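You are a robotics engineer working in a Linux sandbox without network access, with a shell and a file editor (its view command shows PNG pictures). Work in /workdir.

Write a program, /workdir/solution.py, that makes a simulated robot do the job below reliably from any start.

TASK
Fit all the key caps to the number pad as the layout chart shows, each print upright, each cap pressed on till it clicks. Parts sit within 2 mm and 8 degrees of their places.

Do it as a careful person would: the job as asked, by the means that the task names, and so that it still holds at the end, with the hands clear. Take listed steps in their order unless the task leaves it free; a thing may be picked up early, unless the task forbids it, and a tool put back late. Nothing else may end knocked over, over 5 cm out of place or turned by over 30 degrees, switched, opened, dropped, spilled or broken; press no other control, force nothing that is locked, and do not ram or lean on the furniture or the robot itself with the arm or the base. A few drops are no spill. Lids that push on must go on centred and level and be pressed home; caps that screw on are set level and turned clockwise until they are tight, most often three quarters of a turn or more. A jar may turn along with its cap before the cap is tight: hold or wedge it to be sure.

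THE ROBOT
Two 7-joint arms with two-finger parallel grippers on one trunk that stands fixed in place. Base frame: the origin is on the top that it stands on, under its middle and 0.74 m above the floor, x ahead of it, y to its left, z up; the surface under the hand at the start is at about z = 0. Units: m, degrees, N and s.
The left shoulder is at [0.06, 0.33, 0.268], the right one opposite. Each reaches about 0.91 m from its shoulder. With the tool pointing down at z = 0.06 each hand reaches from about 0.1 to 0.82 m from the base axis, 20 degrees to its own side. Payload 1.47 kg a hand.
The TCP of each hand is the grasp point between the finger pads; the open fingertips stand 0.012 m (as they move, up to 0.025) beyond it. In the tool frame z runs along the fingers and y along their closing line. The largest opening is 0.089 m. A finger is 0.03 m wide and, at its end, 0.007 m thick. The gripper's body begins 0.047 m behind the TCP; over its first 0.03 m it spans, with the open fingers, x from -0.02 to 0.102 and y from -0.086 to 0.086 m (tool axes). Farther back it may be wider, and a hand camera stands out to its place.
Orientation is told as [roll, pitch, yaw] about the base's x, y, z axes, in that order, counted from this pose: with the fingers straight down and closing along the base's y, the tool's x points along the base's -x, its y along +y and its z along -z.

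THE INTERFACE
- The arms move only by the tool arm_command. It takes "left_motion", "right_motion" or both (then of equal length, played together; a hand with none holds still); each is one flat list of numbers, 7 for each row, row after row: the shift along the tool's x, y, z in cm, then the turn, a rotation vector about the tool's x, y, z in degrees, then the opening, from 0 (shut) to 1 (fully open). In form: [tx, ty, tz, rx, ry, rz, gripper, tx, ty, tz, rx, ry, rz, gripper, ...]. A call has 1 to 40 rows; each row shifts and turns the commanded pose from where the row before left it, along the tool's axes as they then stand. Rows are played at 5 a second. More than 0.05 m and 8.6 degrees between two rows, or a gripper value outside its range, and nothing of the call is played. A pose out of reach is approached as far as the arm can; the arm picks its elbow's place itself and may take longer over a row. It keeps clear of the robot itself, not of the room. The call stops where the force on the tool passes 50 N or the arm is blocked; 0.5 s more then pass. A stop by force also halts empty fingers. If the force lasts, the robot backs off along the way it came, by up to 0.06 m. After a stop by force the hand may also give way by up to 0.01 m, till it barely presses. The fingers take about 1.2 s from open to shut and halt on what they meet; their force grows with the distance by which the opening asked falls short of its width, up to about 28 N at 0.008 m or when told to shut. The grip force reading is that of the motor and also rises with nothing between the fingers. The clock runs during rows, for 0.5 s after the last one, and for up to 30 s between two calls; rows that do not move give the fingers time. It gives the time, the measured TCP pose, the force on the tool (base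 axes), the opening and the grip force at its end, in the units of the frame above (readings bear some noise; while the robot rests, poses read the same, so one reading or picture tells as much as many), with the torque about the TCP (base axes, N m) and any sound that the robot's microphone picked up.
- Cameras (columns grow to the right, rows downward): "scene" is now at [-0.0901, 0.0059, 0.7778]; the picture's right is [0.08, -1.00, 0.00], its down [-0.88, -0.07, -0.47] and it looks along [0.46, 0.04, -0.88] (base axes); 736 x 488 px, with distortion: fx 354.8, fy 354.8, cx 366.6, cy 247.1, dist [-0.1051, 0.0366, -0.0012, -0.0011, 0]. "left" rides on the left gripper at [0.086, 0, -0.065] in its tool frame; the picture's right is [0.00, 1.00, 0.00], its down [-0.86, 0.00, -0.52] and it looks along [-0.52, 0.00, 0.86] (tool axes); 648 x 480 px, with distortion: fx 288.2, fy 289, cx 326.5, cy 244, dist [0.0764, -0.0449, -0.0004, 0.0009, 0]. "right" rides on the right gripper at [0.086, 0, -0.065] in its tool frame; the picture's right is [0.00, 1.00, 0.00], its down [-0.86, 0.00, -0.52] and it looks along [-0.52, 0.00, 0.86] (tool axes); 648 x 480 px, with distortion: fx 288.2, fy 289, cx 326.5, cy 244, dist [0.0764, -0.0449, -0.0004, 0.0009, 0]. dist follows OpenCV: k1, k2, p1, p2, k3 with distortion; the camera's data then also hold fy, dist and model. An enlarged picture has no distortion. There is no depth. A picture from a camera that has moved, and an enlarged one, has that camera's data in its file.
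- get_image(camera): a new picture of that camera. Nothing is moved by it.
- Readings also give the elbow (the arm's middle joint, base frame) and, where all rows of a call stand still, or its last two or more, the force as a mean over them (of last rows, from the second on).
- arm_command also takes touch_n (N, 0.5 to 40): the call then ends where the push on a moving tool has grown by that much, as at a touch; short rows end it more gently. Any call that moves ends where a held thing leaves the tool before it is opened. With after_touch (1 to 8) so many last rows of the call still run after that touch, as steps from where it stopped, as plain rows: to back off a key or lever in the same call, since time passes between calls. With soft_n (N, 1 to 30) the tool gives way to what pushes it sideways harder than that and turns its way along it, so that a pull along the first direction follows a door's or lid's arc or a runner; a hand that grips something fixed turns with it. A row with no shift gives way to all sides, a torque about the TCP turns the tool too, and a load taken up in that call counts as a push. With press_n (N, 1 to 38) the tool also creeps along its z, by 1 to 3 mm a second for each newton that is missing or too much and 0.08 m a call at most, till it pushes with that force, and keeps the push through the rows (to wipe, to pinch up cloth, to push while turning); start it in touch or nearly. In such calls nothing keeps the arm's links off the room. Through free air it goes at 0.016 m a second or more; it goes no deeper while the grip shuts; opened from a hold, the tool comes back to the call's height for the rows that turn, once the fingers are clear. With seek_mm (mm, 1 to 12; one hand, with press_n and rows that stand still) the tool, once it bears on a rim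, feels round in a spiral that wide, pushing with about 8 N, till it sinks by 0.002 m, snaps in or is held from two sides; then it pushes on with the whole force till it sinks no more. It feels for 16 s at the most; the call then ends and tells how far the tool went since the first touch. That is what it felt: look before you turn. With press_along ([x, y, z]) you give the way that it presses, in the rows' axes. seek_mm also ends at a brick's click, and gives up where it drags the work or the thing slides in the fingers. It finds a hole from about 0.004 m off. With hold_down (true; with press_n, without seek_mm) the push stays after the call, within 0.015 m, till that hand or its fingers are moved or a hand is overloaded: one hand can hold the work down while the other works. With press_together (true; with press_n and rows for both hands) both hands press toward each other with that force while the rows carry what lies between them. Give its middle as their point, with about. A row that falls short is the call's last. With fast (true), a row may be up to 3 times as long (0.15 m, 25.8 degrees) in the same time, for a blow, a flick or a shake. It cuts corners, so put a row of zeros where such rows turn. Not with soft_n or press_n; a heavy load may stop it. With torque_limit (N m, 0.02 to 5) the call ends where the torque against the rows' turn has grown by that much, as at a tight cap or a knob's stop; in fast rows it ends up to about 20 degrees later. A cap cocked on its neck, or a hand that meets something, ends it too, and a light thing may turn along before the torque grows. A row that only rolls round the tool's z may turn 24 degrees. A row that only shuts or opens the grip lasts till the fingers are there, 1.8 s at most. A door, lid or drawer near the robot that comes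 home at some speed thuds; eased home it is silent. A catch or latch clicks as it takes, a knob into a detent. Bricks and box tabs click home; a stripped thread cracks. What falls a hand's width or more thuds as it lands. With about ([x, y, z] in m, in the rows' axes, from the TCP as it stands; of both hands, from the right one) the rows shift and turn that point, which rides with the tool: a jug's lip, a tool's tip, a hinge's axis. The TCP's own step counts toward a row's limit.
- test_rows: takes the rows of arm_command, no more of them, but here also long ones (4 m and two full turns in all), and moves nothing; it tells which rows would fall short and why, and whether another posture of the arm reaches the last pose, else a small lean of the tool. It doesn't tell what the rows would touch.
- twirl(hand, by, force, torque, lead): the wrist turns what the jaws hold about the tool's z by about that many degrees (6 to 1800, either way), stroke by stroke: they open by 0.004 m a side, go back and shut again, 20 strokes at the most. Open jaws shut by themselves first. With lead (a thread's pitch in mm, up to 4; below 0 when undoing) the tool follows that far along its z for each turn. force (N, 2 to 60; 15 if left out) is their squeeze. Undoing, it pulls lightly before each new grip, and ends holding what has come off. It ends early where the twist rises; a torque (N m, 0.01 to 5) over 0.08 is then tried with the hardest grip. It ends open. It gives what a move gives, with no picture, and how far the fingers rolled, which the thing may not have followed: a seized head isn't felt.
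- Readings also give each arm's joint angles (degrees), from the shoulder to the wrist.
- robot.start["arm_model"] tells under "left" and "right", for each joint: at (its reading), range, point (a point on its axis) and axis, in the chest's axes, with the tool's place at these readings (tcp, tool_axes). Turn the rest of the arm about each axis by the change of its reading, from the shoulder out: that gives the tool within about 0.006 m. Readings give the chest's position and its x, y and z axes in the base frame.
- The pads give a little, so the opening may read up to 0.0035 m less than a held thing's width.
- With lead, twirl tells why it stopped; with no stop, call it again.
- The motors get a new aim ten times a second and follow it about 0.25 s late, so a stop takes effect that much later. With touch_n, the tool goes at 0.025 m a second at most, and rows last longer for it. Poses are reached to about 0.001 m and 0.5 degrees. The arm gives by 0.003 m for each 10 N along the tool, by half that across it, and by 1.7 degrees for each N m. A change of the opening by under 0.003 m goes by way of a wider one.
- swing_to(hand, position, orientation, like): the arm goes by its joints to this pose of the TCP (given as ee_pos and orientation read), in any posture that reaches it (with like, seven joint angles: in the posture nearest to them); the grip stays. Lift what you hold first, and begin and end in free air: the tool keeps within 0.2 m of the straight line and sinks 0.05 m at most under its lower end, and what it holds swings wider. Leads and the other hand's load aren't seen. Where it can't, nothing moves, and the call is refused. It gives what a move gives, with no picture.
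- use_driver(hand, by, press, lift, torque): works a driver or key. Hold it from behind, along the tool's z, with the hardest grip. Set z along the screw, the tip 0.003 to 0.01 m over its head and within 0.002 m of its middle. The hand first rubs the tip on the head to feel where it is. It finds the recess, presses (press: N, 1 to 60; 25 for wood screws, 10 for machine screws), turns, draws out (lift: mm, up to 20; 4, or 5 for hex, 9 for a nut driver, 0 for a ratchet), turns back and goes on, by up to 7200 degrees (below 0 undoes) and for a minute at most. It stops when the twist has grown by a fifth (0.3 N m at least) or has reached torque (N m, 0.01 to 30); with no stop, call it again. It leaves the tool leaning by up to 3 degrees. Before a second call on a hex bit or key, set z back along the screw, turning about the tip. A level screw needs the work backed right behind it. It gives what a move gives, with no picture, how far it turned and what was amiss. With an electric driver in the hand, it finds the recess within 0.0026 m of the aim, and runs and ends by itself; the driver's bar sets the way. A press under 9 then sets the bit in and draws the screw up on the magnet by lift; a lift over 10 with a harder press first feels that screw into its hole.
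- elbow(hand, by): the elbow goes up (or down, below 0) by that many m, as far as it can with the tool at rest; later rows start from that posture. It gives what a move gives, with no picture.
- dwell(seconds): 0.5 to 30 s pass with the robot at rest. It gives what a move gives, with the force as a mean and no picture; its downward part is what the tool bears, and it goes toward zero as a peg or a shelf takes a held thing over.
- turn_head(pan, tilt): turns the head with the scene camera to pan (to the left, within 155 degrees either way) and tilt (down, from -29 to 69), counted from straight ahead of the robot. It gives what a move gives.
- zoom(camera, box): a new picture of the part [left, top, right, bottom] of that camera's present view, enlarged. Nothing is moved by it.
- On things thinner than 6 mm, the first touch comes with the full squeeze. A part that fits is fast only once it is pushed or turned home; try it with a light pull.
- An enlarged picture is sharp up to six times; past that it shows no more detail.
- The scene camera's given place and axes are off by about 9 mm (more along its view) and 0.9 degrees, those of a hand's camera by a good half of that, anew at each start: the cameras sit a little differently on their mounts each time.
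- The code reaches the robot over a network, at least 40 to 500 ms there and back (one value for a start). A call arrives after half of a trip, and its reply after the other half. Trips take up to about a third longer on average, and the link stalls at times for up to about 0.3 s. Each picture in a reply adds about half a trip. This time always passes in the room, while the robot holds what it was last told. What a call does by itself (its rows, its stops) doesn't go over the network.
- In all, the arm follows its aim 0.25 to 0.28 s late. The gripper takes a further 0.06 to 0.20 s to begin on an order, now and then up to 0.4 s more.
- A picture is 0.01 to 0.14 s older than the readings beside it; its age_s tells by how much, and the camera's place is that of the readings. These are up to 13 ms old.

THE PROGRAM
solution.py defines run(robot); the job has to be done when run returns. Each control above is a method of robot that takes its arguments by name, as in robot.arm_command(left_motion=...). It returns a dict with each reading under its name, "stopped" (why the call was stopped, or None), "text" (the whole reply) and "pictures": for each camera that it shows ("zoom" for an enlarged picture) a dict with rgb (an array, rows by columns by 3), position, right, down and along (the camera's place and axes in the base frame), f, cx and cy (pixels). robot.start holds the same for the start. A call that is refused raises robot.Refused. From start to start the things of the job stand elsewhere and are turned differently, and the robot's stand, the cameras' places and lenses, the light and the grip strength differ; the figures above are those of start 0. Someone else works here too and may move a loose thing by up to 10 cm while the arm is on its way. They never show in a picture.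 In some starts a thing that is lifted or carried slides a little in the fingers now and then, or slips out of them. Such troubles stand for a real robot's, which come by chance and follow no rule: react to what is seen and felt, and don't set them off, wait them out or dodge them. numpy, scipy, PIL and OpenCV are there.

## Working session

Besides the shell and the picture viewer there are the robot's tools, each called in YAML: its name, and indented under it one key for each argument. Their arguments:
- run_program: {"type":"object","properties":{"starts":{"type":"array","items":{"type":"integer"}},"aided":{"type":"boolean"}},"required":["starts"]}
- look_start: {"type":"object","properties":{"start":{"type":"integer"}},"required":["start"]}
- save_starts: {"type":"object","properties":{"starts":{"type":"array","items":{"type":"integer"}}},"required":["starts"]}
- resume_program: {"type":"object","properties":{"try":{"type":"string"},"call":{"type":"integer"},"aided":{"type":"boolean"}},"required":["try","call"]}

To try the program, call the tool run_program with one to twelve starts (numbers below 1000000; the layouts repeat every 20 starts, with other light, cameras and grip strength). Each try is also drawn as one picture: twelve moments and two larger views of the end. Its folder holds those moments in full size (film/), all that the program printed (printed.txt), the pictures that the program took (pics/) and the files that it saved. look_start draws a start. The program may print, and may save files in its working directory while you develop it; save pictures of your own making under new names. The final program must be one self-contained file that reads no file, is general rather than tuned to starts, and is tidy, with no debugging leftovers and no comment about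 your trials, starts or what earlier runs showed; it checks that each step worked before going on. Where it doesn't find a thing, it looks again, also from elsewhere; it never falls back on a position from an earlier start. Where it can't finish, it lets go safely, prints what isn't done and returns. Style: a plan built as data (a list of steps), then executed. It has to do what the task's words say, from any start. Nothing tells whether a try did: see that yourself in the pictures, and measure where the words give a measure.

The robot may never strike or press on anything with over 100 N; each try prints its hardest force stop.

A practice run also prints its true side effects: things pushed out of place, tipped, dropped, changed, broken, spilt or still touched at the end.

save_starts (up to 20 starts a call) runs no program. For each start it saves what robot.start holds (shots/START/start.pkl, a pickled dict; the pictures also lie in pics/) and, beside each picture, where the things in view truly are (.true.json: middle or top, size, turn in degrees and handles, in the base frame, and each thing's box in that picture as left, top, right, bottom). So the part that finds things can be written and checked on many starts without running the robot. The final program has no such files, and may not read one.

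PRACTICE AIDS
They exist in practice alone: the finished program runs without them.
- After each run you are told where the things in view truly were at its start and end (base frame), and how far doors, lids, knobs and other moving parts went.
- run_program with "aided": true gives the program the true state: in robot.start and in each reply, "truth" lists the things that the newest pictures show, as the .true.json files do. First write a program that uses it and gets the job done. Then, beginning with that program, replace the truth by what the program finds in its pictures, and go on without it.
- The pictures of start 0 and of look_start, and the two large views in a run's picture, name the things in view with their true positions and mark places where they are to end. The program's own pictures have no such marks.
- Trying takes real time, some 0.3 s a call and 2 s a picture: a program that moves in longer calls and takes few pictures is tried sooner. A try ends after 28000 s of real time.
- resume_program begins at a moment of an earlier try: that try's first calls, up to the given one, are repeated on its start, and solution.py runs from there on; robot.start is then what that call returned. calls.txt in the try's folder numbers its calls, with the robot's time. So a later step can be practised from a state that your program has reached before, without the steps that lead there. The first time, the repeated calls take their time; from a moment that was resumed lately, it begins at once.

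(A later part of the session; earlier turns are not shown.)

```bash
cd /workdir; sed -n 1,420p src/p7_job.py
```

```text
# ---------------------------------------------------------------- the job

TRAVEL_HEIGHT = 0.105
PATIENCE = 9                # surveys in a row without a cap fitted, before giving up
SETBACKS = 14               # the same for failed steps


def key_name(key):
    column, row, _, _ = KEYS[key]
    return f"the key in row {int(row) + 1}, column {int(column) + 1}"


def spot_name(point):
    return f"x = {point[0]:.3f}, y = {point[1]:.3f}"


def box_round(middle, half, heights):
    return box_points(middle[0] + half[0] * np.array([-1, 1]), middle[1] + half[1] * np.array([-1, 1]), heights)


class Job:
    """The steps of the plan.  A step may return further steps, which are done next."""

    def __init__(self, robot):
        self.robot = robot
        self.head = Head(robot)
        self.arms = {hand: Arm(robot, hand) for hand in SHOULDERS}
        self.pad = self.chart = self.table = self.chart_sight = self.bare_pad = None
        self.stem_sights = {}
        self.clicked = set()    # the keys at which a click was heard
        self.fitted = set()     # the keys whose caps are known to be home
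        self.loose = []         # the caps that the last survey saw lying about
        self.visits = []        # where a hand has looked for a cap
        self.tried = []         # the poses in which caps have been gripped
        self.tried_seats = []   # and the tool's axes with which each was brought to its stem
        self.held = None        # the cap in the hand, in the tool's frame
        self.moves = 0          # how often the present cap has been put down
        self.failed_presses = [0] * len(KEYS)
        self.idle_surveys = self.setbacks = 0

    # ------------------------------------------------------------ getting ready

    def park(self, hand):
        """Rise, by the first way that is in reach, and swing aside."""
        arm = self.arms[hand]
        if arm.place[2] < 0.22:
            start, axes = arm.aim
            stage, level = self.stage_for(start), tool_axes(tool_yaw(axes))
            raised = [(np.r_[stage[:2], 0.24], level, arm.opening)]
            ways = (self.way_out(arm) + raised, [(stage, level, arm.opening)] + raised,
                    [(np.r_[start[:2], 0.24], axes, arm.opening)], [(self.clear_over(start), axes, arm.opening)])
            for path in islice((path for path in ways if arm.reaches(path, anyhow=True)), 1):
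                arm.follow(path)
        arm.park()

    def find_things(self):
        """Find the pad and the chart with the head camera."""
        for pan, tilt in ((0, 58), (0, 50), (20, 58), (-20, 58)):
            self.robot.turn_head(pan=pan, tilt=tilt)
            whole = self.head.look()
            self.pad = self.chart_sight = None
            for across in (0, 0.3, -0.3):
                middle = whole.on_level(whole.centre + [0, 30], 0)[:2] + [0, across]
                view = self.head.look(box_round(middle, (0.25, 0.3), [0]))
                self.pad = find_pad(view, middle, (0.2, 0.25), range(-180, 180, 3))
                if self.pad:
                    break
            if self.pad is None:
                continue
            for across in (0, 0.15, -0.15):
                behind = self.pad.middle + [0.25, across]
                view = self.head.look(box_round(behind, (0.09, 0.22), [0]).tolist() + [[*behind + [0.09, 0], 0.28]])
                mapping = chart_homography(view.rgb)
                if mapping is None:
                    continue
                corners = cv2.perspectiveTransform(np.array([[[-1.3, -1.2], [4.3, -1.2], [4.3, 5.6], [-1.3, 5.6]]]), mapping)
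                view = self.head.look(view.on_level(corners[0], 0))
                mapping = chart_homography(view.rgb)
                if mapping is not None:
                    self.chart_sight, self.chart = (view, mapping), Chart(view, mapping)
                    return
        raise Setback("the pad or the chart can't be found")

    def sight_stems(self, hand):
        """Show a hand's camera the stems from three sides."""
        arm, sights = self.arms[hand], []
        for swing, pitch in ((90, 25), (0, 0), (180, 0), (135, 10), (45, 10)):
            axes = tool_axes(self.pad.yaw + arm.side * swing, pitch)
            sight = CAMERA_PLACE + 0.18 * turn("y", -CAMERA_LEAN)[:, 2]
            path = self.route(arm, np.r_[self.pad.middle, STEM_RED] - axes @ sight, axes, FULL_OPENING)
            if not arm.reaches(path):
                continue
            arm.follow(path + path[-1:])
            view = arm.camera.look(box_round(self.pad.middle, (0.065, 0.06), [STEM_RED]))
            pad = find_pad(view, self.pad.middle, (0.035, 0.035), self.pad.yaw + np.arange(-4, 5))
            pixels = stem_pixels(view, pad) if pad else {}
            keep("stems", view, hand=hand, count=len(pixels))  #DEV
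            if len(pixels) >= 10:
                sights.append((view, pixels))
            if len(sights) >= 3:
                _, pad, miss = calibrate(sights, self.pad, (4, 0.6))
                note("calib", hand, pad.middle * 1000, round(pad.yaw, 2), round(miss * 1000, 2))  #DEV
                if miss < 0.7 * MM:
                    self.stem_sights[hand] = sights, pad
                    return
        raise Setback(f"the {hand} camera can't be calibrated on the stems")

    def map_table(self):
        """Agree on the pad's place, correct all cameras by it, and measure the mat and the chart."""
        pads = [pad for _, pad in self.stem_sights.values()]
        rough, self.pad = self.pad, Pad(np.mean([pad.middle for pad in pads], axis=0), np.mean([pad.yaw for pad in pads]))
        for hand, (sights, _) in self.stem_sights.items():
            self.arms[hand].camera.error = calibrate(sights, self.pad, (4, 0.6), pad_known=True)[0]
        view = self.head.look(box_round(rough.middle, (0.08, 0.07), [STEM_RED]))
        pixels = stem_pixels(view, find_pad(view, rough.middle, (0.01, 0.01), rough.yaw + np.arange(-3, 4)) or rough)
        if len(pixels) < 10:
            raise Setback("the head camera doesn't show the stems")
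        self.head.error = error = calibrate([(view, pixels)], self.pad, (7, 0.6), pad_known=True)[0]
        self.bare_pad = view.moved(error)
        mat = find_mat(self.head.look(box_round(self.pad.middle, (0.22, 0.42), [0])), self.pad)
        if mat is None:
            raise Setback("the mat can't be found")
        view, mapping = self.chart_sight
        self.chart = Chart(view.moved(error), mapping)
        self.table = Table(self.pad, mat, self.chart)
        keep("chart", view.moved(error), mapping=mapping, pad=vars(self.pad), mat=vars(mat))  #DEV
        note("table", self.pad, mat, self.chart.normal, self.chart.foot.ravel())  #DEV

    # ------------------------------------------------------------ planning

    def survey(self):
        """Look over the table with the head camera, and plan the work that is left."""
        self.idle_surveys, self.moves = self.idle_surveys + 1, 0
        doubts = self.doubts_on_pad()
        if len(self.fitted) == len(KEYS) or self.idle_surveys > PATIENCE:
            note("last survey; doubts", [d.place * 1000 for d in doubts])  #DEV
            for doubt in doubts:
                print(f"The pad doesn't look as it should at {spot_name(doubt.place)}.")
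            return []
        self.loose, mat = [], self.table.mat
        half = np.ptp(mat.world(RING * mat.half, 0), axis=0)[:2] / 2 + (0.09 if self.idle_surveys < 3 else 0.2)
        counts = np.ceil(half / (0.13, 0.16))
        for i, j in product(*(np.arange(1 - count, count, 2) for count in counts)):
            self.scan(self.head, mat.middle + half / counts * (i, j), half / counts)
        targets = [cap for cap in self.loose if cap.score > (0.45 if self.idle_surveys < 2 else 0.2)]
        targets = best_first(targets)[:len(KEYS) - len(self.fitted) + self.idle_surveys]
        note("survey", len(self.fitted), "fitted; doubts", [d.place * 1000 for d in doubts], "loose", np.array([cap.score for cap in best_first(self.loose)][:20 - len(self.fitted)]))  #DEV
        plan = self.plan_for(doubts + targets)
        if len(doubts + targets) < len(KEYS) - len(self.fitted) and self.idle_surveys in (3, 5):
            plan += [(step, hand) for hand in self.arms for step in ("search", "park")]
        return plan + [("survey",)]

    def scan(self, camera, middle, half):
        """Add the caps in a stretch of the table to those known."""
        view = camera.look(box_round(middle, half + 0.02, [0, 0.025]))
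        keep("scan", view, middle=middle, half=half)  #DEV
        self.loose += self.table.loose_caps(view, middle, half + 5 * MM, [cap for cap in self.loose if cap.score > 0.2])

    def plan_for(self, caps):
        """Steps for these caps: any astray on the pad first, then hand by hand, the easy ones first."""
        def order(cap):
            awkward = cap.tilt() > 5 or self.table.mat.outside(cap.place) > 0
            return not self.table.on_pad(cap.place), self.hand_for(cap.place), awkward, length(cap.place[:2] - self.pad.middle)

        plan = []
        for hand, group in groupby(sorted(caps, key=order), key=lambda cap: self.hand_for(cap.place)):
            plan += [("inspect_pad", hand, cap.place) if self.table.on_pad(cap.place) else ("inspect", hand, cap)
                     for cap in group] + [("park", hand)]
        return plan

    def visits_to(self, point):
        return sum(length(visit[:2] - point[:2]) < 15 * MM for visit in self.visits)

    def hand_for(self, point):
        """The nearer hand, unless its own shoulder cramps it; every second time the other one, if it reaches."""
        hands = sorted(SHOULDERS, key=lambda hand: length(point[:2] - SHOULDERS[hand]))
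        near, far = (length(point[:2] - SHOULDERS[hand]) for hand in hands)
        return hands[int(far < 0.8 and (self.visits_to(point) + (near < 0.21)) % 2)]

    def doubts_on_pad(self):
        """Places where the pad doesn't look as it should: a print missing, a stem covered, something astray."""
        view = self.head.look(box_round(self.pad.middle, (0.08, 0.07), [STEM_RED]))
        keep("pad", view, fitted=sorted(self.fitted))  #DEV
        grid = level_grid(self.pad.middle, (0.085, 0.085), MM, STEM_TOP + 5 * MM)
        change = tones(view.colours(grid, blur=2)) - tones(self.bare_pad.colours(grid, blur=2))
        change -= np.median(change, axis=(0, 1))
        explained = np.zeros(grid.shape[:2], np.uint8)
        for cap in self.fitted_caps():
            cap.silhouette(explained, lambda points: (view.on_level(view.pixels(points), grid[0, 0, 2]) - grid[0, 0])[:, 1::-1] / MM)
        lighter = change.mean(2)
        odd = (lighter > 0.2) | (lighter < -0.6) | (length(change - lighter[..., None]) > 0.1)
        odd = smooth(odd & (cv2.dilate(explained, np.ones((5, 5))) == 0), 6)
        points = list(grid[(odd > 0.2) & (odd == cv2.dilate(odd, np.ones((25, 25))))])
        for key, stem in enumerate(self.pad.stems(grid[0, 0, 2])):
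            if not self.looks_right(view, key) and all(length(stem - point) > 22 * MM for point in points):
                points.append(stem)
        return [Cap(SQUARE, point, np.eye(3)) for point in points if self.table.on_pad(point)]

    def search(self, hand):
        """Look from above at the places round the mat that the head camera sees badly."""
        arm, mat = self.arms[hand], self.table.mat
        self.loose = []
        for along, across in ((-1.3, 0.1), (-1.3, 0.6), (-0.7, 1.15), (0.5, 1.15), (0.9, 0.7), (0.8, 0.2), (-0.2, 0.4)):
            middle = mat.world(mat.half * (along, across * arm.side), 0)[:2]
            place = np.r_[middle, 0.2]
            for twist in (180, 120, 240):
                path = self.route(arm, place, tool_axes(arm.bearing(place) + arm.side * twist, 10), FULL_OPENING)
                if arm.reaches(path):
                    arm.follow(path)
                    self.scan(arm.camera, middle, np.array([0.11, 0.11]))
                    break
        return [("inspect", hand, cap) for cap in best_first(self.loose)[:3] if cap.score > 0.45]

    # ------------------------------------------------------------ helpers of the steps

    def fitted_caps(self):
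        return [self.pad.cap(key) for key in self.fitted]

    def stem_shows(self, view, key):
        patch = level_grid(self.pad.stems()[key, :2], (3 * MM, 3 * MM), 0.5 * MM, STEM_RED + MM)
        rgb = view.colours(patch, blur=1)
        return np.mean((redness(rgb) > 0.25) & (rgb[..., 1] - rgb[..., 2] < 0.3 * (rgb[..., 0] - rgb[..., 2]))) > 0.15

    def landmark(self, key):
        """The middle of what a key should show: its print if it is fitted, or else its stem."""
        return self.pad.stems(SEATED_FOOT + CAP_HEIGHT if key in self.fitted else STEM_RED + MM)[key]

    def looks_right(self, view, key):
        if key not in self.fitted:
            return self.stem_shows(view, key)
        cap = self.pad.cap(key)
        return self.chart.match(view, cap, key, cap.print_up, slack=0.2) > 0.6

    def clear_over(self, place):
        """The point above a place where the hand can turn freely, also beside the chart."""
        lack = 0.11 - self.chart.distance(np.r_[place[:2], TRAVEL_HEIGHT + 0.047])
        return np.r_[place[:2], max(place[2], TRAVEL_HEIGHT + np.clip(lack / max(self.chart.normal[2], 0.3), 0, 0.15))]

    def stage_for(self, place):
        """The nearest point over a place that also leaves room beside the arms' feet."""
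        for shoulder in SHOULDERS.values():
            place = away_from(shoulder, TURNING_ROOM, place)
        return self.clear_over(place)

    def way_up(self, place, axes):
        """The poses that lead from a pose to one in which the hand can turn freely."""
        poses = [(place, axes)]
        for point in (self.clear_over(place), self.stage_for(place)):
            if length(point - poses[-1][0]) > 3 * MM:
                poses.append((point, axes))
        if axes[2, 2] > -0.8:
            poses.append((poses[-1][0], tool_axes(tool_yaw(axes))))
        return poses

    def way_out(self, arm):
        return [(*pose, arm.opening) for pose in self.way_up(*arm.aim)[1:]]

    def route(self, arm, place, axes, opening):
        """Up, across with the fingers pointing down, and down to a pose."""
        way_in = [(*pose, opening) for pose in self.way_up(place, axes)[::-1]]
        if length(place[:2] - arm.aim[0][:2]) < 0.04 and np.trace(axes.T @ arm.aim[1]) > 2.93:
            return [(self.clear_over(place), axes, opening)] * int(length(place[:2] - arm.aim[0][:2]) > 0.02) + way_in[-1:]
        return self.way_out(arm) + way_in

    def square_axes(self, axes, pitch=0):
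        """The tool's axes, square with the pad, that lie nearest to the given ones."""
        return tool_axes(self.pad.yaw + 90 * round((tool_yaw(axes) - self.pad.yaw) / 90), pitch)

    def seat_axes(self, cap, axes):
        """The tool's axes that turn a cap, held with the given axes, upright for the pad."""
        return self.square_axes(turn("z", self.pad.yaw - heading(cap.axes @ cap.print_up)) @ axes)

    def close_look(self, arm, point, yaws):
        """A picture from just above a point, at the first of the yaws that the hand can take."""
        for (pitch, back), yaw in product(((0, 0), (15, 0), (-15, 0.02), (30, 0), (45, 0), (-25, 0.06), (60, 0)), yaws):
            axes = tool_axes(yaw, pitch)
            place = self.clear_over(point + axes @ [back, 0, -0.08])
            if self.chart.distance(place + hand_points(FULL_OPENING) @ axes.T).min() < 0.01:
                continue
            path = self.route(arm, place, axes, FULL_OPENING)
            if arm.reaches(path):
                arm.follow(path + path[-1:])
                arm.wait_for_fingers()
                view = arm.camera.look(point + box_points([-0.04, 0.04], [-0.052, 0.052], [0]) @ tool_axes(yaw).T)
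                keep("look", view, seen=point, fitted=sorted(self.fitted))  #DEV
                return view
        raise Skip(f"the {arm.hand} hand can't look at {spot_name(point)}")

    def first_look(self, arm, cap):
        """A close picture along a cap's sides, its long ones if it can be; from another side at each visit."""
        def effort(quarter):
            goal = cap.place, tool_axes(yaw + 90 * quarter)
            return arm.swing(arm.aim, goal) + 360 * (cap.shape is OBLONG and quarter % 2)

        if abs(arm.joints[2]) > 50:
            arm.park()
        yaw = heading(cap.axes[:, 0 if cap.shape is OBLONG else np.abs(cap.axes[2, :2]).argmin()])
        quarters = np.roll(sorted(range(4), key=effort), -self.visits_to(cap.place))
        self.visits.append(cap.place)
        return self.close_look(arm, cap.place, yaw + 90 * quarters)

    def second_look(self, arm, point):
        """A close picture from another side than the last one."""
        yaw = tool_yaw(arm.axes)
        yaws = sorted([yaw + 80, yaw - 80], key=lambda yaw: abs(arm.twist(point, tool_axes(yaw)) - 180))
        return self.close_look(arm, point, yaws + [yaw + 50, yaw - 50, yaw + 150])

    def rests_on_stem(self, view, key):
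        """Whether a view shows a key's cap lying square on its stem."""
        seat = self.pad.cap(key, LOOSE_FOOT)
        seen = EdgeFit([view], seat.place, 3 * MM, self.fitted_caps()).refine(seat, (2, 2, 0.3, 2, 2, 5))
        read = self.chart.read([view], seen)
        note("  on stem", (seen.place - seat.place)[:2] * 1000, "tilt %.1f yaw %.1f score %.2f" % (seen.tilt(), wrap(heading(seen.axes @ seen.print_up) - self.pad.yaw), seen.score), "key", key, read and read.key, self.chart.last)  #DEV
        return (read is not None and read.key == key and seen.score > 0.3 and seen.tilt() < 8
                and length(seen.place - seat.place) < 2 * MM
                and abs(wrap(heading(read.axes @ read.print_up) - self.pad.yaw)) < 8)

    # ------------------------------------------------------------ finding one cap

    def inspect(self, hand, seen):
        """Measure a cap on the mat or the table from close by, and plan what to do with it."""
        arm, chart = self.arms[hand], self.chart
        if len(self.fitted) == len(KEYS):
            return []
        note("inspect", hand, seen.place * 1000, "tilt %.0f score %.2f" % (seen.tilt(), seen.score), "again", self.visits_to(seen.place))  #DEV
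        view = self.first_look(arm, seen)
        about = [cap for cap in self.table.loose_caps(view, seen.place[:2], np.full(2, 0.045)) if cap.score > 0.25]
        cap = min(about, key=lambda cap: length(cap.place - seen.place), default=None)
        if cap is None or length((cap.place - seen.place)[:2]) > 25 * MM:
            raise Skip(f"no cap lies at {spot_name(seen.place)} now")
        about = [other for other in about if length(other.place - cap.place) > 13 * MM]
        table = replace(self.table, mat=mat_as_seen(view, self.table.mat, cap.place))
        read = cap.score > 0.6 and cap.tilt() < 5 and chart.read([view], cap)
        note("  first", cap.place * 1000, "tilt %.0f score %.2f" % (cap.tilt(), cap.score), "key", read and read.key, chart.last, "others", np.array([o.score for o in about]))  #DEV
        if not read or read.key in self.fitted or table.mat.outside(cap.place) > 0:
            views = [view, self.second_look(arm, cap.place)]
            cap = table.any_cap(views, cap.place)
            note("  two views", cap.place * 1000, "tilt %.0f score %.2f" % (cap.tilt(), cap.score))  #DEV
            if cap.score < 0.5:
                raise Skip(f"no cap can be made out at {spot_name(seen.place)}")
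            read = cap.tilt() < 12 and chart.read(views, cap)
        return self.plan_grip(hand, table, read or cap, about)

    def inspect_pad(self, hand, point):
        """Find out from close by what is amiss at a place on the pad, and plan what to do about it."""
        arm, views = self.arms[hand], []
        note("inspect_pad", hand, point * 1000, "again", self.visits_to(point))  #DEV
        near = [key for key, stem in enumerate(self.pad.stems()) if length((stem - point)[:2]) < 16 * MM]
        for _ in range(2):
            square = Cap(SQUARE, point, turn("z", self.pad.yaw))
            views.append(self.second_look(arm, point) if views else self.first_look(arm, square))
            for key in set(near) - self.fitted:
                if self.failed_presses[key] < 2 and self.rests_on_stem(views[-1], key):
                    return [("press", hand, key)]
        landmarks = [(view, self.landmark(key)) for view in views for key in range(len(KEYS))
                     if view.holds(self.landmark(key), 30) and self.looks_right(view, key)]
        cap = self.table.stray_cap(views, point, self.fitted_caps(), landmarks)
        note("  stray", cap and (cap.place * 1000, round(cap.tilt()), round(cap.score, 2)))  #DEV
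        if cap is None or cap.score < 0.5:
            raise Skip(f"no loose cap can be made out on the pad at {spot_name(point)}")
        read = cap.tilt() < 12 and self.chart.read(views, cap)
        return self.plan_grip(hand, self.table, read or cap, [])

    def plan_grip(self, hand, table, cap, about):
        """The steps that take a cap to its stem, or else to a better rest on the mat."""
        if cap.key in self.fitted:
            print(f"A second cap reads as {key_name(cap.key)}.")
            cap = replace(cap, key=None)
        upright = cap.tilt() < 5 and not table.on_pad(cap.place)
        if self.moves > (1 if upright and cap.key is None else 5):
            raise Skip(f"the cap at {spot_name(cap.place)} can't be made ready")
        grasp = self.choose_grasp(self.arms[hand], table, cap, about)
        self.loose = [other for other in self.loose if length(other.place - cap.place) > 15 * MM]
        if grasp.pitch_down is not None:
            return [("pick", hand, cap, grasp), ("put_down", hand, grasp.pitch_down)]
        return [("pick", hand, cap, grasp), ("carry", hand), ("seat", hand), ("check_seat", hand, cap.key),
                ("press", hand, cap.key)]

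    def choose_grasp(self, arm, table, cap, about):
        """The cheapest grip that the arm can reach."""
        def cost(grasp):
            pose = grasp.place, grasp.axes
            total = grasp.cost + arm.swing(arm.aim, pose) / 200 + max(0.0, 0.18 - arm.span(*pose)) / 0.01
            total += 4 * sum(np.trace(axes.T @ grasp.axes) > 2.9 and length(place - grasp.place) < 6 * MM
                             for place, axes in self.tried)
            if grasp.pitch_down is None:
                seat = self.pad.cap(cap.key).place, self.seat_axes(cap, grasp.axes)
                fingers = seat[0] + finger_points(15 * MM, 20 * MM) @ seat[1].T
                total += arm.swing(pose, seat) / 200 + 20 * (not arm.can_take(*seat))
                total += clearance(fingers, self.fitted_caps()) < 0
                total += 4 * sum(key == cap.key and np.allclose(axes, seat[1]) for key, axes in self.tried_seats)
            return total

        near, far = [table.mat] + about, table.pad_blocks() + self.fitted_caps()
        if table.pad_blocks()[0].outside(cap.place) < 0.04:
            near, far = near + far, []
        far += [table.chart] + [other for other in self.loose if 0.04 < length(other.place - cap.place) < 0.16]
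        refused = []
        for grasp in sorted(grasps(cap, near, far), key=cost):
            if any(np.allclose(axes, grasp.axes) for axes in refused):
                continue
            path = self.route(arm, grasp.above(), grasp.axes, grasp.opening)
            if arm.reaches(path + [(grasp.place, grasp.axes, grasp.opening)]):
                note("  grasp cost %.1f yaw %.0f pitch %.0f" % (grasp.cost, tool_yaw(grasp.axes), np.degrees(np.arcsin(grasp.axes[2, 0]))), (cap.place - grasp.place) @ grasp.axes * 1000, round(grasp.opening * 1000), grasp.pitch_down, "key", cap.key)  #DEV
                return grasp
            refused.append(grasp.axes)
        raise Skip(f"the {arm.hand} hand finds no grip on the cap at {spot_name(cap.place)}")

    # ------------------------------------------------------------ handling one cap

    def pick(self, hand, cap, grasp):
        """Close the fingers on a cap, check that they hold something of its width, and lift it."""
        arm = self.arms[hand]
        self.tried.append((grasp.place, grasp.axes))
        arm.follow(self.route(arm, grasp.above(), grasp.axes, grasp.opening))
        arm.settle(grasp.above(), grasp.axes, np.array([1.2, 1.0, 3]) * MM)
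        arm.wait_for_fingers()
        blocked = (arm.follow([(grasp.place, grasp.axes, grasp.opening)], touch=4)
```

```bash
cd /workdir; sed -n 420,640p src/p7_job.py; cat src/dev_tail.py
```

```text
        blocked = (arm.follow([(grasp.place, grasp.axes, grasp.opening)], touch=4)
                   or arm.settle(grasp.place, grasp.axes, np.array([1.5, 1.3, 0.6]) * MM, touch=4))
        if blocked and length(arm.place - grasp.place) > 2 * MM:
            raise Setback("the fingers met something on their way to a cap")
        arm.grip(0)
        if not -6 * MM < arm.width - grasp.width < 2 * MM:
            raise Setback(f"the fingers shut to {arm.width / MM:.0f} mm, not on the cap's {grasp.width / MM:.0f} mm")
        held = cap.seen_from(arm.place, arm.axes)
        across = held.axes[:, np.abs(held.axes[1]).argmax()]
        squaring = Rotation.from_rotvec(np.cross(across * np.sign(across[1]), [0, 1, 0])).as_matrix()
        if self.table.on_pad(cap.place) and arm.follow([(arm.aim[0] + 8 * MM * UP, arm.aim[1], 0)], 2 * MM, touch=8):
            raise Setback("the cap on the pad holds fast")
        self.held = replace(held, place=held.place * [1, 0, 1], axes=squaring @ held.axes)
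        arm.follow([(arm.aim[0] + 8 * MM * UP, grasp.axes, 0), (grasp.above() + 8 * MM * UP, grasp.axes, 0)])
        self.check_hold(arm)

    def check_hold(self, arm):
        if arm.width < 5 * MM:
            raise Slip("the cap slipped out of the fingers")

    def over_stem(self, axes, foot):
        """The place of the TCP that has the held cap over its stem, with its foot at a height."""
        return self.pad.cap(self.held.key, foot).place - axes @ self.held.place

    def carry(self, hand):
        """Carry the cap over its stem, and look whether the stem is free and the cap is still held as it was."""
        arm, key = self.arms[hand], self.held.key
        axes = self.seat_axes(self.held.seen_from(np.zeros(3), arm.axes.T), arm.axes)
        self.tried_seats.append((key, axes))
        arm.follow(self.route(arm, self.clear_over(self.over_stem(axes, LOOSE_FOOT)), axes, 0))
        self.check_hold(arm)
        view = arm.camera.look(np.vstack([arm.place + (self.held.corners() - [3 * MM, 0, 0]) @ arm.axes.T,
                                          box_round(self.pad.stems()[key], (0.012, 0.012), [STEM_RED])]))
        keep("held", view, place=arm.place, axes=arm.axes, held=(self.held.place, self.held.axes), key=key)  #DEV
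        if not self.stem_shows(view, key):
            raise Setback(f"the stem of {key_name(key)} doesn't show")
        view = view.seen_from(arm.place, arm.axes)
        seen = EdgeFit([view], self.held.place, 3 * MM).refine(self.held, (3, 0.3, 0.1, 0.5, 5, 0.5))
        read = self.chart.read([view], seen)
        note("  held", (seen.place - self.held.place) * 1000, "lean %.1f score %.2f" % (180 - seen.tilt(), seen.score), "key", read and read.key, self.chart.last, "w", arm.width)  #DEV
        if not read or read.key != key or seen.tilt() < 174 or length(seen.place - self.held.place) > 1.5 * MM:
            raise Setback("the cap has moved in the fingers")
        self.held = replace(self.held, place=(self.held.place + 2 * seen.place) / 3 * [1, 0, 1])

    def seat(self, hand):
        """Lower the cap onto its stem and let go."""
        arm, key = self.arms[hand], self.held.key
        axes, tolerance = self.square_axes(arm.axes), np.array([0.6, 0.6, 2]) * MM
        high, low = (self.over_stem(axes, foot) for foot in (SEATED_FOOT + CAP_HEIGHT + 5 * MM, STEM_TOP + 2.5 * MM))
        arm.follow([(high, axes, 0)])
        arm.settle(high, axes, 1.5 * tolerance)
        self.check_hold(arm)
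        snaps = arm.snaps
        if not (arm.follow([(low, axes, 0)], 4 * MM, touch=2.5) or arm.settle(low, axes, tolerance, touch=2.5)):
            arm.follow([(self.over_stem(axes, LOOSE_FOOT - MM), axes, 0)], MM, touch=2)
        miss = arm.place - self.over_stem(axes, LOOSE_FOOT)
        note("  seat miss", miss @ axes * 1000, "w", arm.width, "snaps", arm.snaps - snaps)  #DEV
        if arm.snaps > snaps:
            self.clicked.add(key)
        self.check_hold(arm)
        if key not in self.clicked and (miss[2] > 5.5 * MM or length(miss[:2]) > 1.7 * MM):
            raise Setback(f"the cap doesn't go down on {key_name(key)}")
        self.held, self.failed_presses[key] = None, 0
        opening = arm.width + 6 * MM
        arm.follow([(*arm.aim, opening)] * 2 + [(arm.aim[0] + 12 * MM * UP, axes, opening)], 6 * MM)

    def check_seat(self, hand, key):
        """Look at the cap on its stem before pressing it."""
        arm, seat = self.arms[hand], self.pad.cap(key, LOOSE_FOOT)
        arm.follow([(seat.place + 0.08 * UP, self.square_axes(arm.axes), 0)] * 2)
        view = arm.camera.look(box_round(seat.place, (0.025, 0.025), [seat.place[2]]))
        keep("seat", view, key=key, fitted=sorted(self.fitted))  #DEV
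        if not self.rests_on_stem(view, key):
            raise Setback(f"the cap doesn't sit square on {key_name(key)}")

    def press(self, hand, key):
        """Press a cap with the shut fingertips till it clicks: flat, or else with their edge alone."""
        arm = self.arms[hand]
        self.failed_presses[key] += 1
        for pitch, force in ((0, 14), (10, 14), (10, 22)):
            axes = self.square_axes(arm.axes, pitch)
            home = self.pad.stems(SEATED_FOOT + PRESSED_HEIGHT)[key] - axes @ [-FINGER_EDGE * (pitch > 0), 0, fingertip(0)]
            arm.follow(self.route(arm, home + 7 * MM * UP, axes, 0))
            arm.settle(home + 7 * MM * UP, axes, np.array([1.2, 1.0, 2]) * MM)
            arm.wait_for_fingers()
            snaps = arm.snaps
            if arm.follow([(home + 1.7 * MM * UP, axes, 0)], 1.5 * MM, touch=2) and arm.place[2] > home[2] + 2.5 * MM:
                raise Setback(f"the cap on {key_name(key)} stands {(arm.place - home)[2] / MM:.1f} mm proud")
            felt = arm.follow([(home - 0.6 * MM * force * UP, axes, 0)], MM, touch=force)
            proud = arm.place[2] - home[2]
            arm.follow([(self.clear_over(home), axes, 0)])
            note("  pressed %.1f" % (proud * 1000), "pitch", pitch, "felt", felt, "snaps", arm.snaps - snaps)  #DEV
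            if arm.snaps > snaps:
                self.clicked.add(key)
            if key in self.clicked and -2 * MM < proud < 1.8 * MM:
                self.fitted.add(key)
                self.idle_surveys = self.setbacks = self.moves = 0
                return
        raise Setback(f"the cap on {key_name(key)} didn't click home")

    def free_places(self, arm, pitch):
        """Places on the mat for the held cap, each with the pose that sets it there, the best first."""
        mat, options = self.table.mat, []
        others = [cap for cap in self.loose if cap.score > 0.3]
        obstacles = others + self.table.pad_blocks() + self.fitted_caps() + [self.chart]
        parts = np.vstack([self.held.corners(), finger_points(0.015, 0.02) + UP * fingertip(arm.width)])
        handy = SHOULDERS[arm.hand] + [0.3, -0.15 * arm.side]
        for along, across, twist in product((-0.4, -0.15, 0.1, 0.35), (0.4, 0.5, 0.6, 0.7), range(60, 301, 30)):
            spot = mat.world(mat.half * (along, across * arm.side), MAT_TOP)
            axes = tool_axes(arm.bearing(spot) + arm.side * twist, pitch)
            place = spot - axes @ self.held.place * [1, 1, 0] - (parts @ axes[2]).min() * UP
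            span = min(arm.span(*pose) for pose in self.way_up(place - 0.03 * axes[:, 2], axes))
            if span < 0.19 or clearance(place + hand_points(0.045) @ axes.T, obstacles) < 12 * MM:
                continue
            room = min([0.07] + [length((cap.place - spot)[:2]) for cap in others])
            effort = arm.swing(arm.aim, (place, axes)) / 90 + length(spot[:2] - handy) / 0.1 + 2 * self.visits_to(spot)
            facing = axes @ self.held.axes[:, 2]
            if abs(facing[2]) < 0.7:
                effort += max(0.0, abs(arm.twist(spot, tool_axes(heading(-facing))) - 180) - 90) / 10
            options.append((effort - room / 0.005, spot, place, axes))
        return [option[1:] for option in sorted(options, key=lambda option: option[0])]

    def is_free(self, arm, spot):
        """Whether the hand's camera shows bare mat round a spot below the hand."""
        view = arm.camera.look(box_round(spot, (0.04, 0.04), [MAT_TOP]))
        keep("spot", view, spot=spot)  #DEV
        grid = level_grid(spot[:2], (0.04, 0.04), MM, MAT_TOP)
        in_view = (length(grid - spot) < 0.035) & ((grid - spot) @ arm.axes[:, 0] > -0.008)
        return np.mean(self.table.oddness(view, grid)[in_view] > 2) < 0.05

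    def put_down(self, hand, pitch):
        """Put the held cap on a free part of the mat, tipping it by the tool's pitch."""
        arm, taken = self.arms[hand], []
        self.moves += 1
        for spot, place, axes in self.free_places(arm, pitch)[:60]:
            if any(length(spot - other) < 0.04 for other in taken) or not arm.reaches(self.route(arm, place, axes, 0)):
                continue
            arm.follow(self.route(arm, self.clear_over(spot), tool_axes(tool_yaw(axes)), 0))
            self.check_hold(arm)
            if not self.is_free(arm, spot):
                taken.append(spot)
                continue
            arm.follow(self.route(arm, place + 0.015 * UP, axes, 0))
            self.check_hold(arm)
            arm.follow([(place - 6 * MM * UP, axes, 0)], 2 * MM, touch=2.5)
            note("  put down", spot * 1000, "yaw %.0f pitch %d" % (tool_yaw(axes), pitch), (arm.place - place) * 1000)  #DEV
            cap, self.held = self.held.seen_from(-arm.place @ arm.axes, arm.axes.T), None
            opening, raised = arm.width + 12 * MM, arm.aim[0] + MM * UP
            arm.follow([(*arm.aim, opening)] * 2 + [(raised, axes, opening), (raised - 0.03 * axes[:, 2], axes, opening)], 0.01)
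            return [("inspect", hand, replace(cap, place=spot + 7 * MM * UP))]
        raise Setback("there is no free place for the cap")

    def let_go(self, hand):
        """Free a hand where it is: lower what it holds till it touches, open and rise."""
        arm, held, self.held = self.arms[hand], self.held, None
        arm.aim = arm.place, arm.axes
        if held is not None and arm.width > 5 * MM:
            arm.follow([(np.r_[arm.place[:2], 0.02], arm.axes, 0)], touch=2.5)
        gripping = arm.opening == 0 and arm.width > 3 * MM
        opening = min(FULL_OPENING, arm.width + 5 * MM) if gripping else arm.opening
        arm.follow([(*arm.aim, opening)] * 2 + [(arm.place - 0.03 * arm.axes[:, 2], arm.axes, opening)], 0.015)

    # ------------------------------------------------------------ when a step fails

    def recovery(self, step, details, trouble):
        """The plan that frees the hand after a failed step and takes the work up again."""
        self.setbacks += 1
        if isinstance(trouble, Slip):
            self.held = None
        hands = [detail for detail in details[:1] if detail in self.arms]
        if self.setbacks > SETBACKS:
            return []
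        if self.held is not None and step != "put_down":
            freeing = [("put_down", hand, 0) for hand in hands]
        else:
            freeing = [("let_go", hand) for hand in hands if step != "let_go"]
        if self.table is None:
            return freeing + PLAN
        return freeing + [("park", hand) for hand in hands] + [("survey",)]


PLAN = [("park", "left"), ("park", "right"), ("find_things",),
        ("sight_stems", "left"), ("park", "left"), ("sight_stems", "right"), ("park", "right"),
        ("map_table",), ("survey",)]


def execute(job, plan):
    """Do the steps of a plan in turn, with those that they add, and plan anew where one fails."""
    while plan:
        dev_step(job, plan)  #DEV
        step, *details = plan.pop(0)
        try:
            plan = (getattr(job, step)(*details) or []) + plan
        except Skip as trouble:
            print(f"Step {step}: {trouble}.")
            job.moves = 0
        except (Setback, job.robot.Refused) as trouble:
            print(f"Step {step}: {trouble}.")
            plan = job.recovery(step, details, trouble)


def run(robot):
    robot = dev_robot(robot)  #DEV
    job = Job(robot)
    dev_start(job)  #DEV
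    execute(job, list(PLAN))
    if job.setbacks > SETBACKS:
        for hand in job.arms:
            execute(job, [("let_go", hand), ("park", hand)])
    missing = [key_name(key) for key in range(len(KEYS)) if key not in job.fitted]
    print("Not fitted: " + "; ".join(missing) + "." if missing else "All caps are fitted and have clicked home.")
    dev_end()  #DEV


import builtins, pickle, time
np.set_printoptions(suppress=True, linewidth=200, precision=2)
ZOOMS, KEPT, _files, _job = [], [], {}, {}
def _write(name, *a):
    if name not in _files: _files[name] = open(name, "w")
    _files[name].write(" ".join(str(x) for x in a) + "\n"); _files[name].flush()
def note(*a): _write("log.txt", "%4.0f #%d" % (_job.get("t", 0), _job["robot"].n), *a); _write("trace.txt", *a)
def print(*a): note("!!", *a); _job["last"] = a
def trace(arm, path, reply):
    _job["t"] = reply["time"]; h = arm.hand
    _write("trace.txt", h[0], "%.1f" % reply["time"], np.round(arm.place * 1000, 1), "e", np.round((arm.place - path[-1][0]) * 1000, 1), reply[h + "_orientation"], "F", reply[h + "_ft_force"], "w", arm.width, "j", np.round(arm.joints).astype(int), (reply["stopped"] or "")[:60], [l[:90] for l in reply["text"].splitlines() if "heard" in l or "reach" in l or "left the" in l] or "")
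    for l in reply["text"].splitlines():
        if "heard" in l and "snap" not in l: note("  sound", l)
def keep(tag, view, **more):
    KEPT.append(dict(tag=tag, n=len(ZOOMS) - 1, t=_job.get("t", 0), view=(view.f, view.centre, view.place, view.axes), **more))
    pickle.dump(KEPT, open("kept.pkl", "wb"))
Chart.last = ""
RESUME = None
class dev_robot:
    def __init__(s, robot):
        s.r, s.n, s.start, s.Refused = robot, 0, robot.start, robot.Refused
        if RESUME:
            s.n = int(RESUME.split("_")[-1][:-4]); s.start = dict(robot.start, pictures={k: dict(rgb=np.zeros((2, 2, 3))) for k in ("scene", "left", "right")})
    def __getattr__(s, name):
        def call(**k):
            s.n += 1
            return getattr(s.r, name)(**k)
        return call
import os, hashlib
class _P(pickle.Pickler):
    def persistent_id(s, o):
        if isinstance(o, type) and globals().get(o.__name__) is o: return ("g", o.__name__)
        if isinstance(o, Shape): return ("g", "SQUARE" if o is SQUARE else "OBLONG")
        if isinstance(o, dev_robot): return ("r", 0)
        if isinstance(o, np.ndarray) and o.nbytes > 5000:
            p = os.path.abspath("states/" + hashlib.md5(o.tobytes()).hexdigest() + ".npy")
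            if not os.path.exists(p): np.save(p, o)
            return ("a", p)
class _U(pickle.Unpickler):
    def persistent_load(s, p): return globals()[p[1]] if p[0] == "g" else _job["robot"] if p[0] == "r" else np.load(p[1])
def dev_start(job): _job["c0"] = time.time(); _job["robot"] = job.robot; os.makedirs("states", exist_ok=True)
def dev_step(job, plan):
    if RESUME and not _job.get("resumed"):
        _job["resumed"] = True
        old, plan[:] = _U(open(RESUME, "rb")).load(); job.__dict__.update(old.__dict__)
        dev_resumed(job, plan)
    if plan[0][0] in ("inspect", "inspect_pad", "survey", "press", "put_down", "seat", "carry"):
        p = "states/%s_%d.pkl" % (plan[0][0], job.robot.n); _P(open(p, "wb")).dump((job, plan)); _write("trace.txt", p)
def dev_resumed(job, plan): pass
def dev_end(): note("end, real %.0f s, cpu %.0f" % (time.time() - _job["c0"], time.process_time())); builtins.print(*_job["last"])
```

```bash
cd /workdir; ls runs/017_start212 runs/017_start212/* | head -40; grep -n -B3 -A3 "stopped in row" runs/017_start212/log.txt | cut -c1-400; grep -n -B3 -A3 "stopped in row" runs/017_start233/log.txt | cut -c1-400
```

```text
runs/017_start212/calls.txt
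runs/017_start212/film.png
runs/017_start212/kept.pkl
runs/017_start212/log.txt
runs/017_start212/printed.txt
runs/017_start212/solution.py
runs/017_start212/trace.txt

runs/017_start212:
calls.txt
film
film.png
kept.pkl
log.txt
pics
printed.txt
solution.py
states
trace.txt

runs/017_start212/film:
00_0s.png
01_37s.png
02_73s.png
03_112s.png
04_158s.png
05_225s.png
06_279s.png
07_392s.png
08_540s.png
09_673s.png
10_788s.png
11_884s.png

runs/017_start212/pics:
000_left.json
000_left.png
000_right.json
000_right.png
000_scene.json
131- 555 #398   test right hand would fall short: row 21 (row 21: the arm would meet the other arm; short by 0.01 m and 0.0 degrees; no clear posture reaches the last pose
132- 555 #399   test right hand would fall short: row 10 (row 10: the arm would meet the other arm; short by 0.012 m and 0.0 degrees; no clear posture reaches the last pos
133- 555 #400   test right hand would fall short: row 12 (row 12: the arm would meet the other arm; short by 0.015 m and 0.0 degrees; no clear posture reaches the last pos
134: 562 #402 !! Step inspect: the right arm stopped: stopped in row 21 (left hand): the arm was blocked (arm near the other arm); the commanded pose is now the measured one.
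135- 569 #413 survey 14 fitted; doubts [] loose [0.82 0.75 0.57 0.36 0.17 0.16]
136- 569 #413 inspect left [133.23 240.01  19.95] tilt 0 score 0.75 again 1
137- 579 #416   first [132.16 238.92  19.91] tilt 0 score 0.73 key 5 0.98/0.86 others []
--
168- 730 #511   pressed 0.1 pitch 0 felt True snaps 1
169- 735 #521 survey 16 fitted; doubts [] loose [0.75 0.2  0.08 0.04]
170- 735 #521 inspect right [133.23 240.03  19.95] tilt 0 score 0.75 again 2
171: 744 #523 !! Step inspect: the right arm stopped: stopped in row 18 (left hand): the arm was blocked (arm near the other arm); the commanded pose is now the measured one.
172- 750 #534 survey 16 fitted; doubts [] loose [0.73 0.2  0.06 0.04]
173- 750 #534 inspect left [133.23 240.02  19.95] tilt 0 score 0.73 again 3
174- 759 #537   first [132.08 239.52  19.91] tilt 0 score 0.71 key 5 0.99/0.86 others []
57- 323 #213   pressed 0.2 pitch 0 felt True snaps 1
58- 323 #213 inspect left [ 160.47 -218.25    8.03] tilt 97 score 0.93 again 0
59- 323 #214   test left hand would fall short: row 9 (row 9: the arm would meet the other arm; short by 0.029 m and 0.0 degrees; no clear posture reaches the last pose f
60: 326 #216 !! Step inspect: the left arm stopped: stopped in row 10 (left hand): the arm was blocked (arm near the other arm); the commanded pose is now the measured one.
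61- 333 #227 survey 7 fitted; doubts [] loose [1.02 0.99 0.99 0.93 0.9  0.87 0.87 0.83 0.82 0.72 0.14 0.09 0.06]
62- 333 #227 inspect right [ 346.88 -122.05   19.95] tilt 0 score 0.87 again 0
63- 342 #230   first [ 346.6  -122.37   19.92] tilt 0 score 1.10 key 6 0.98/0.75 others []
```

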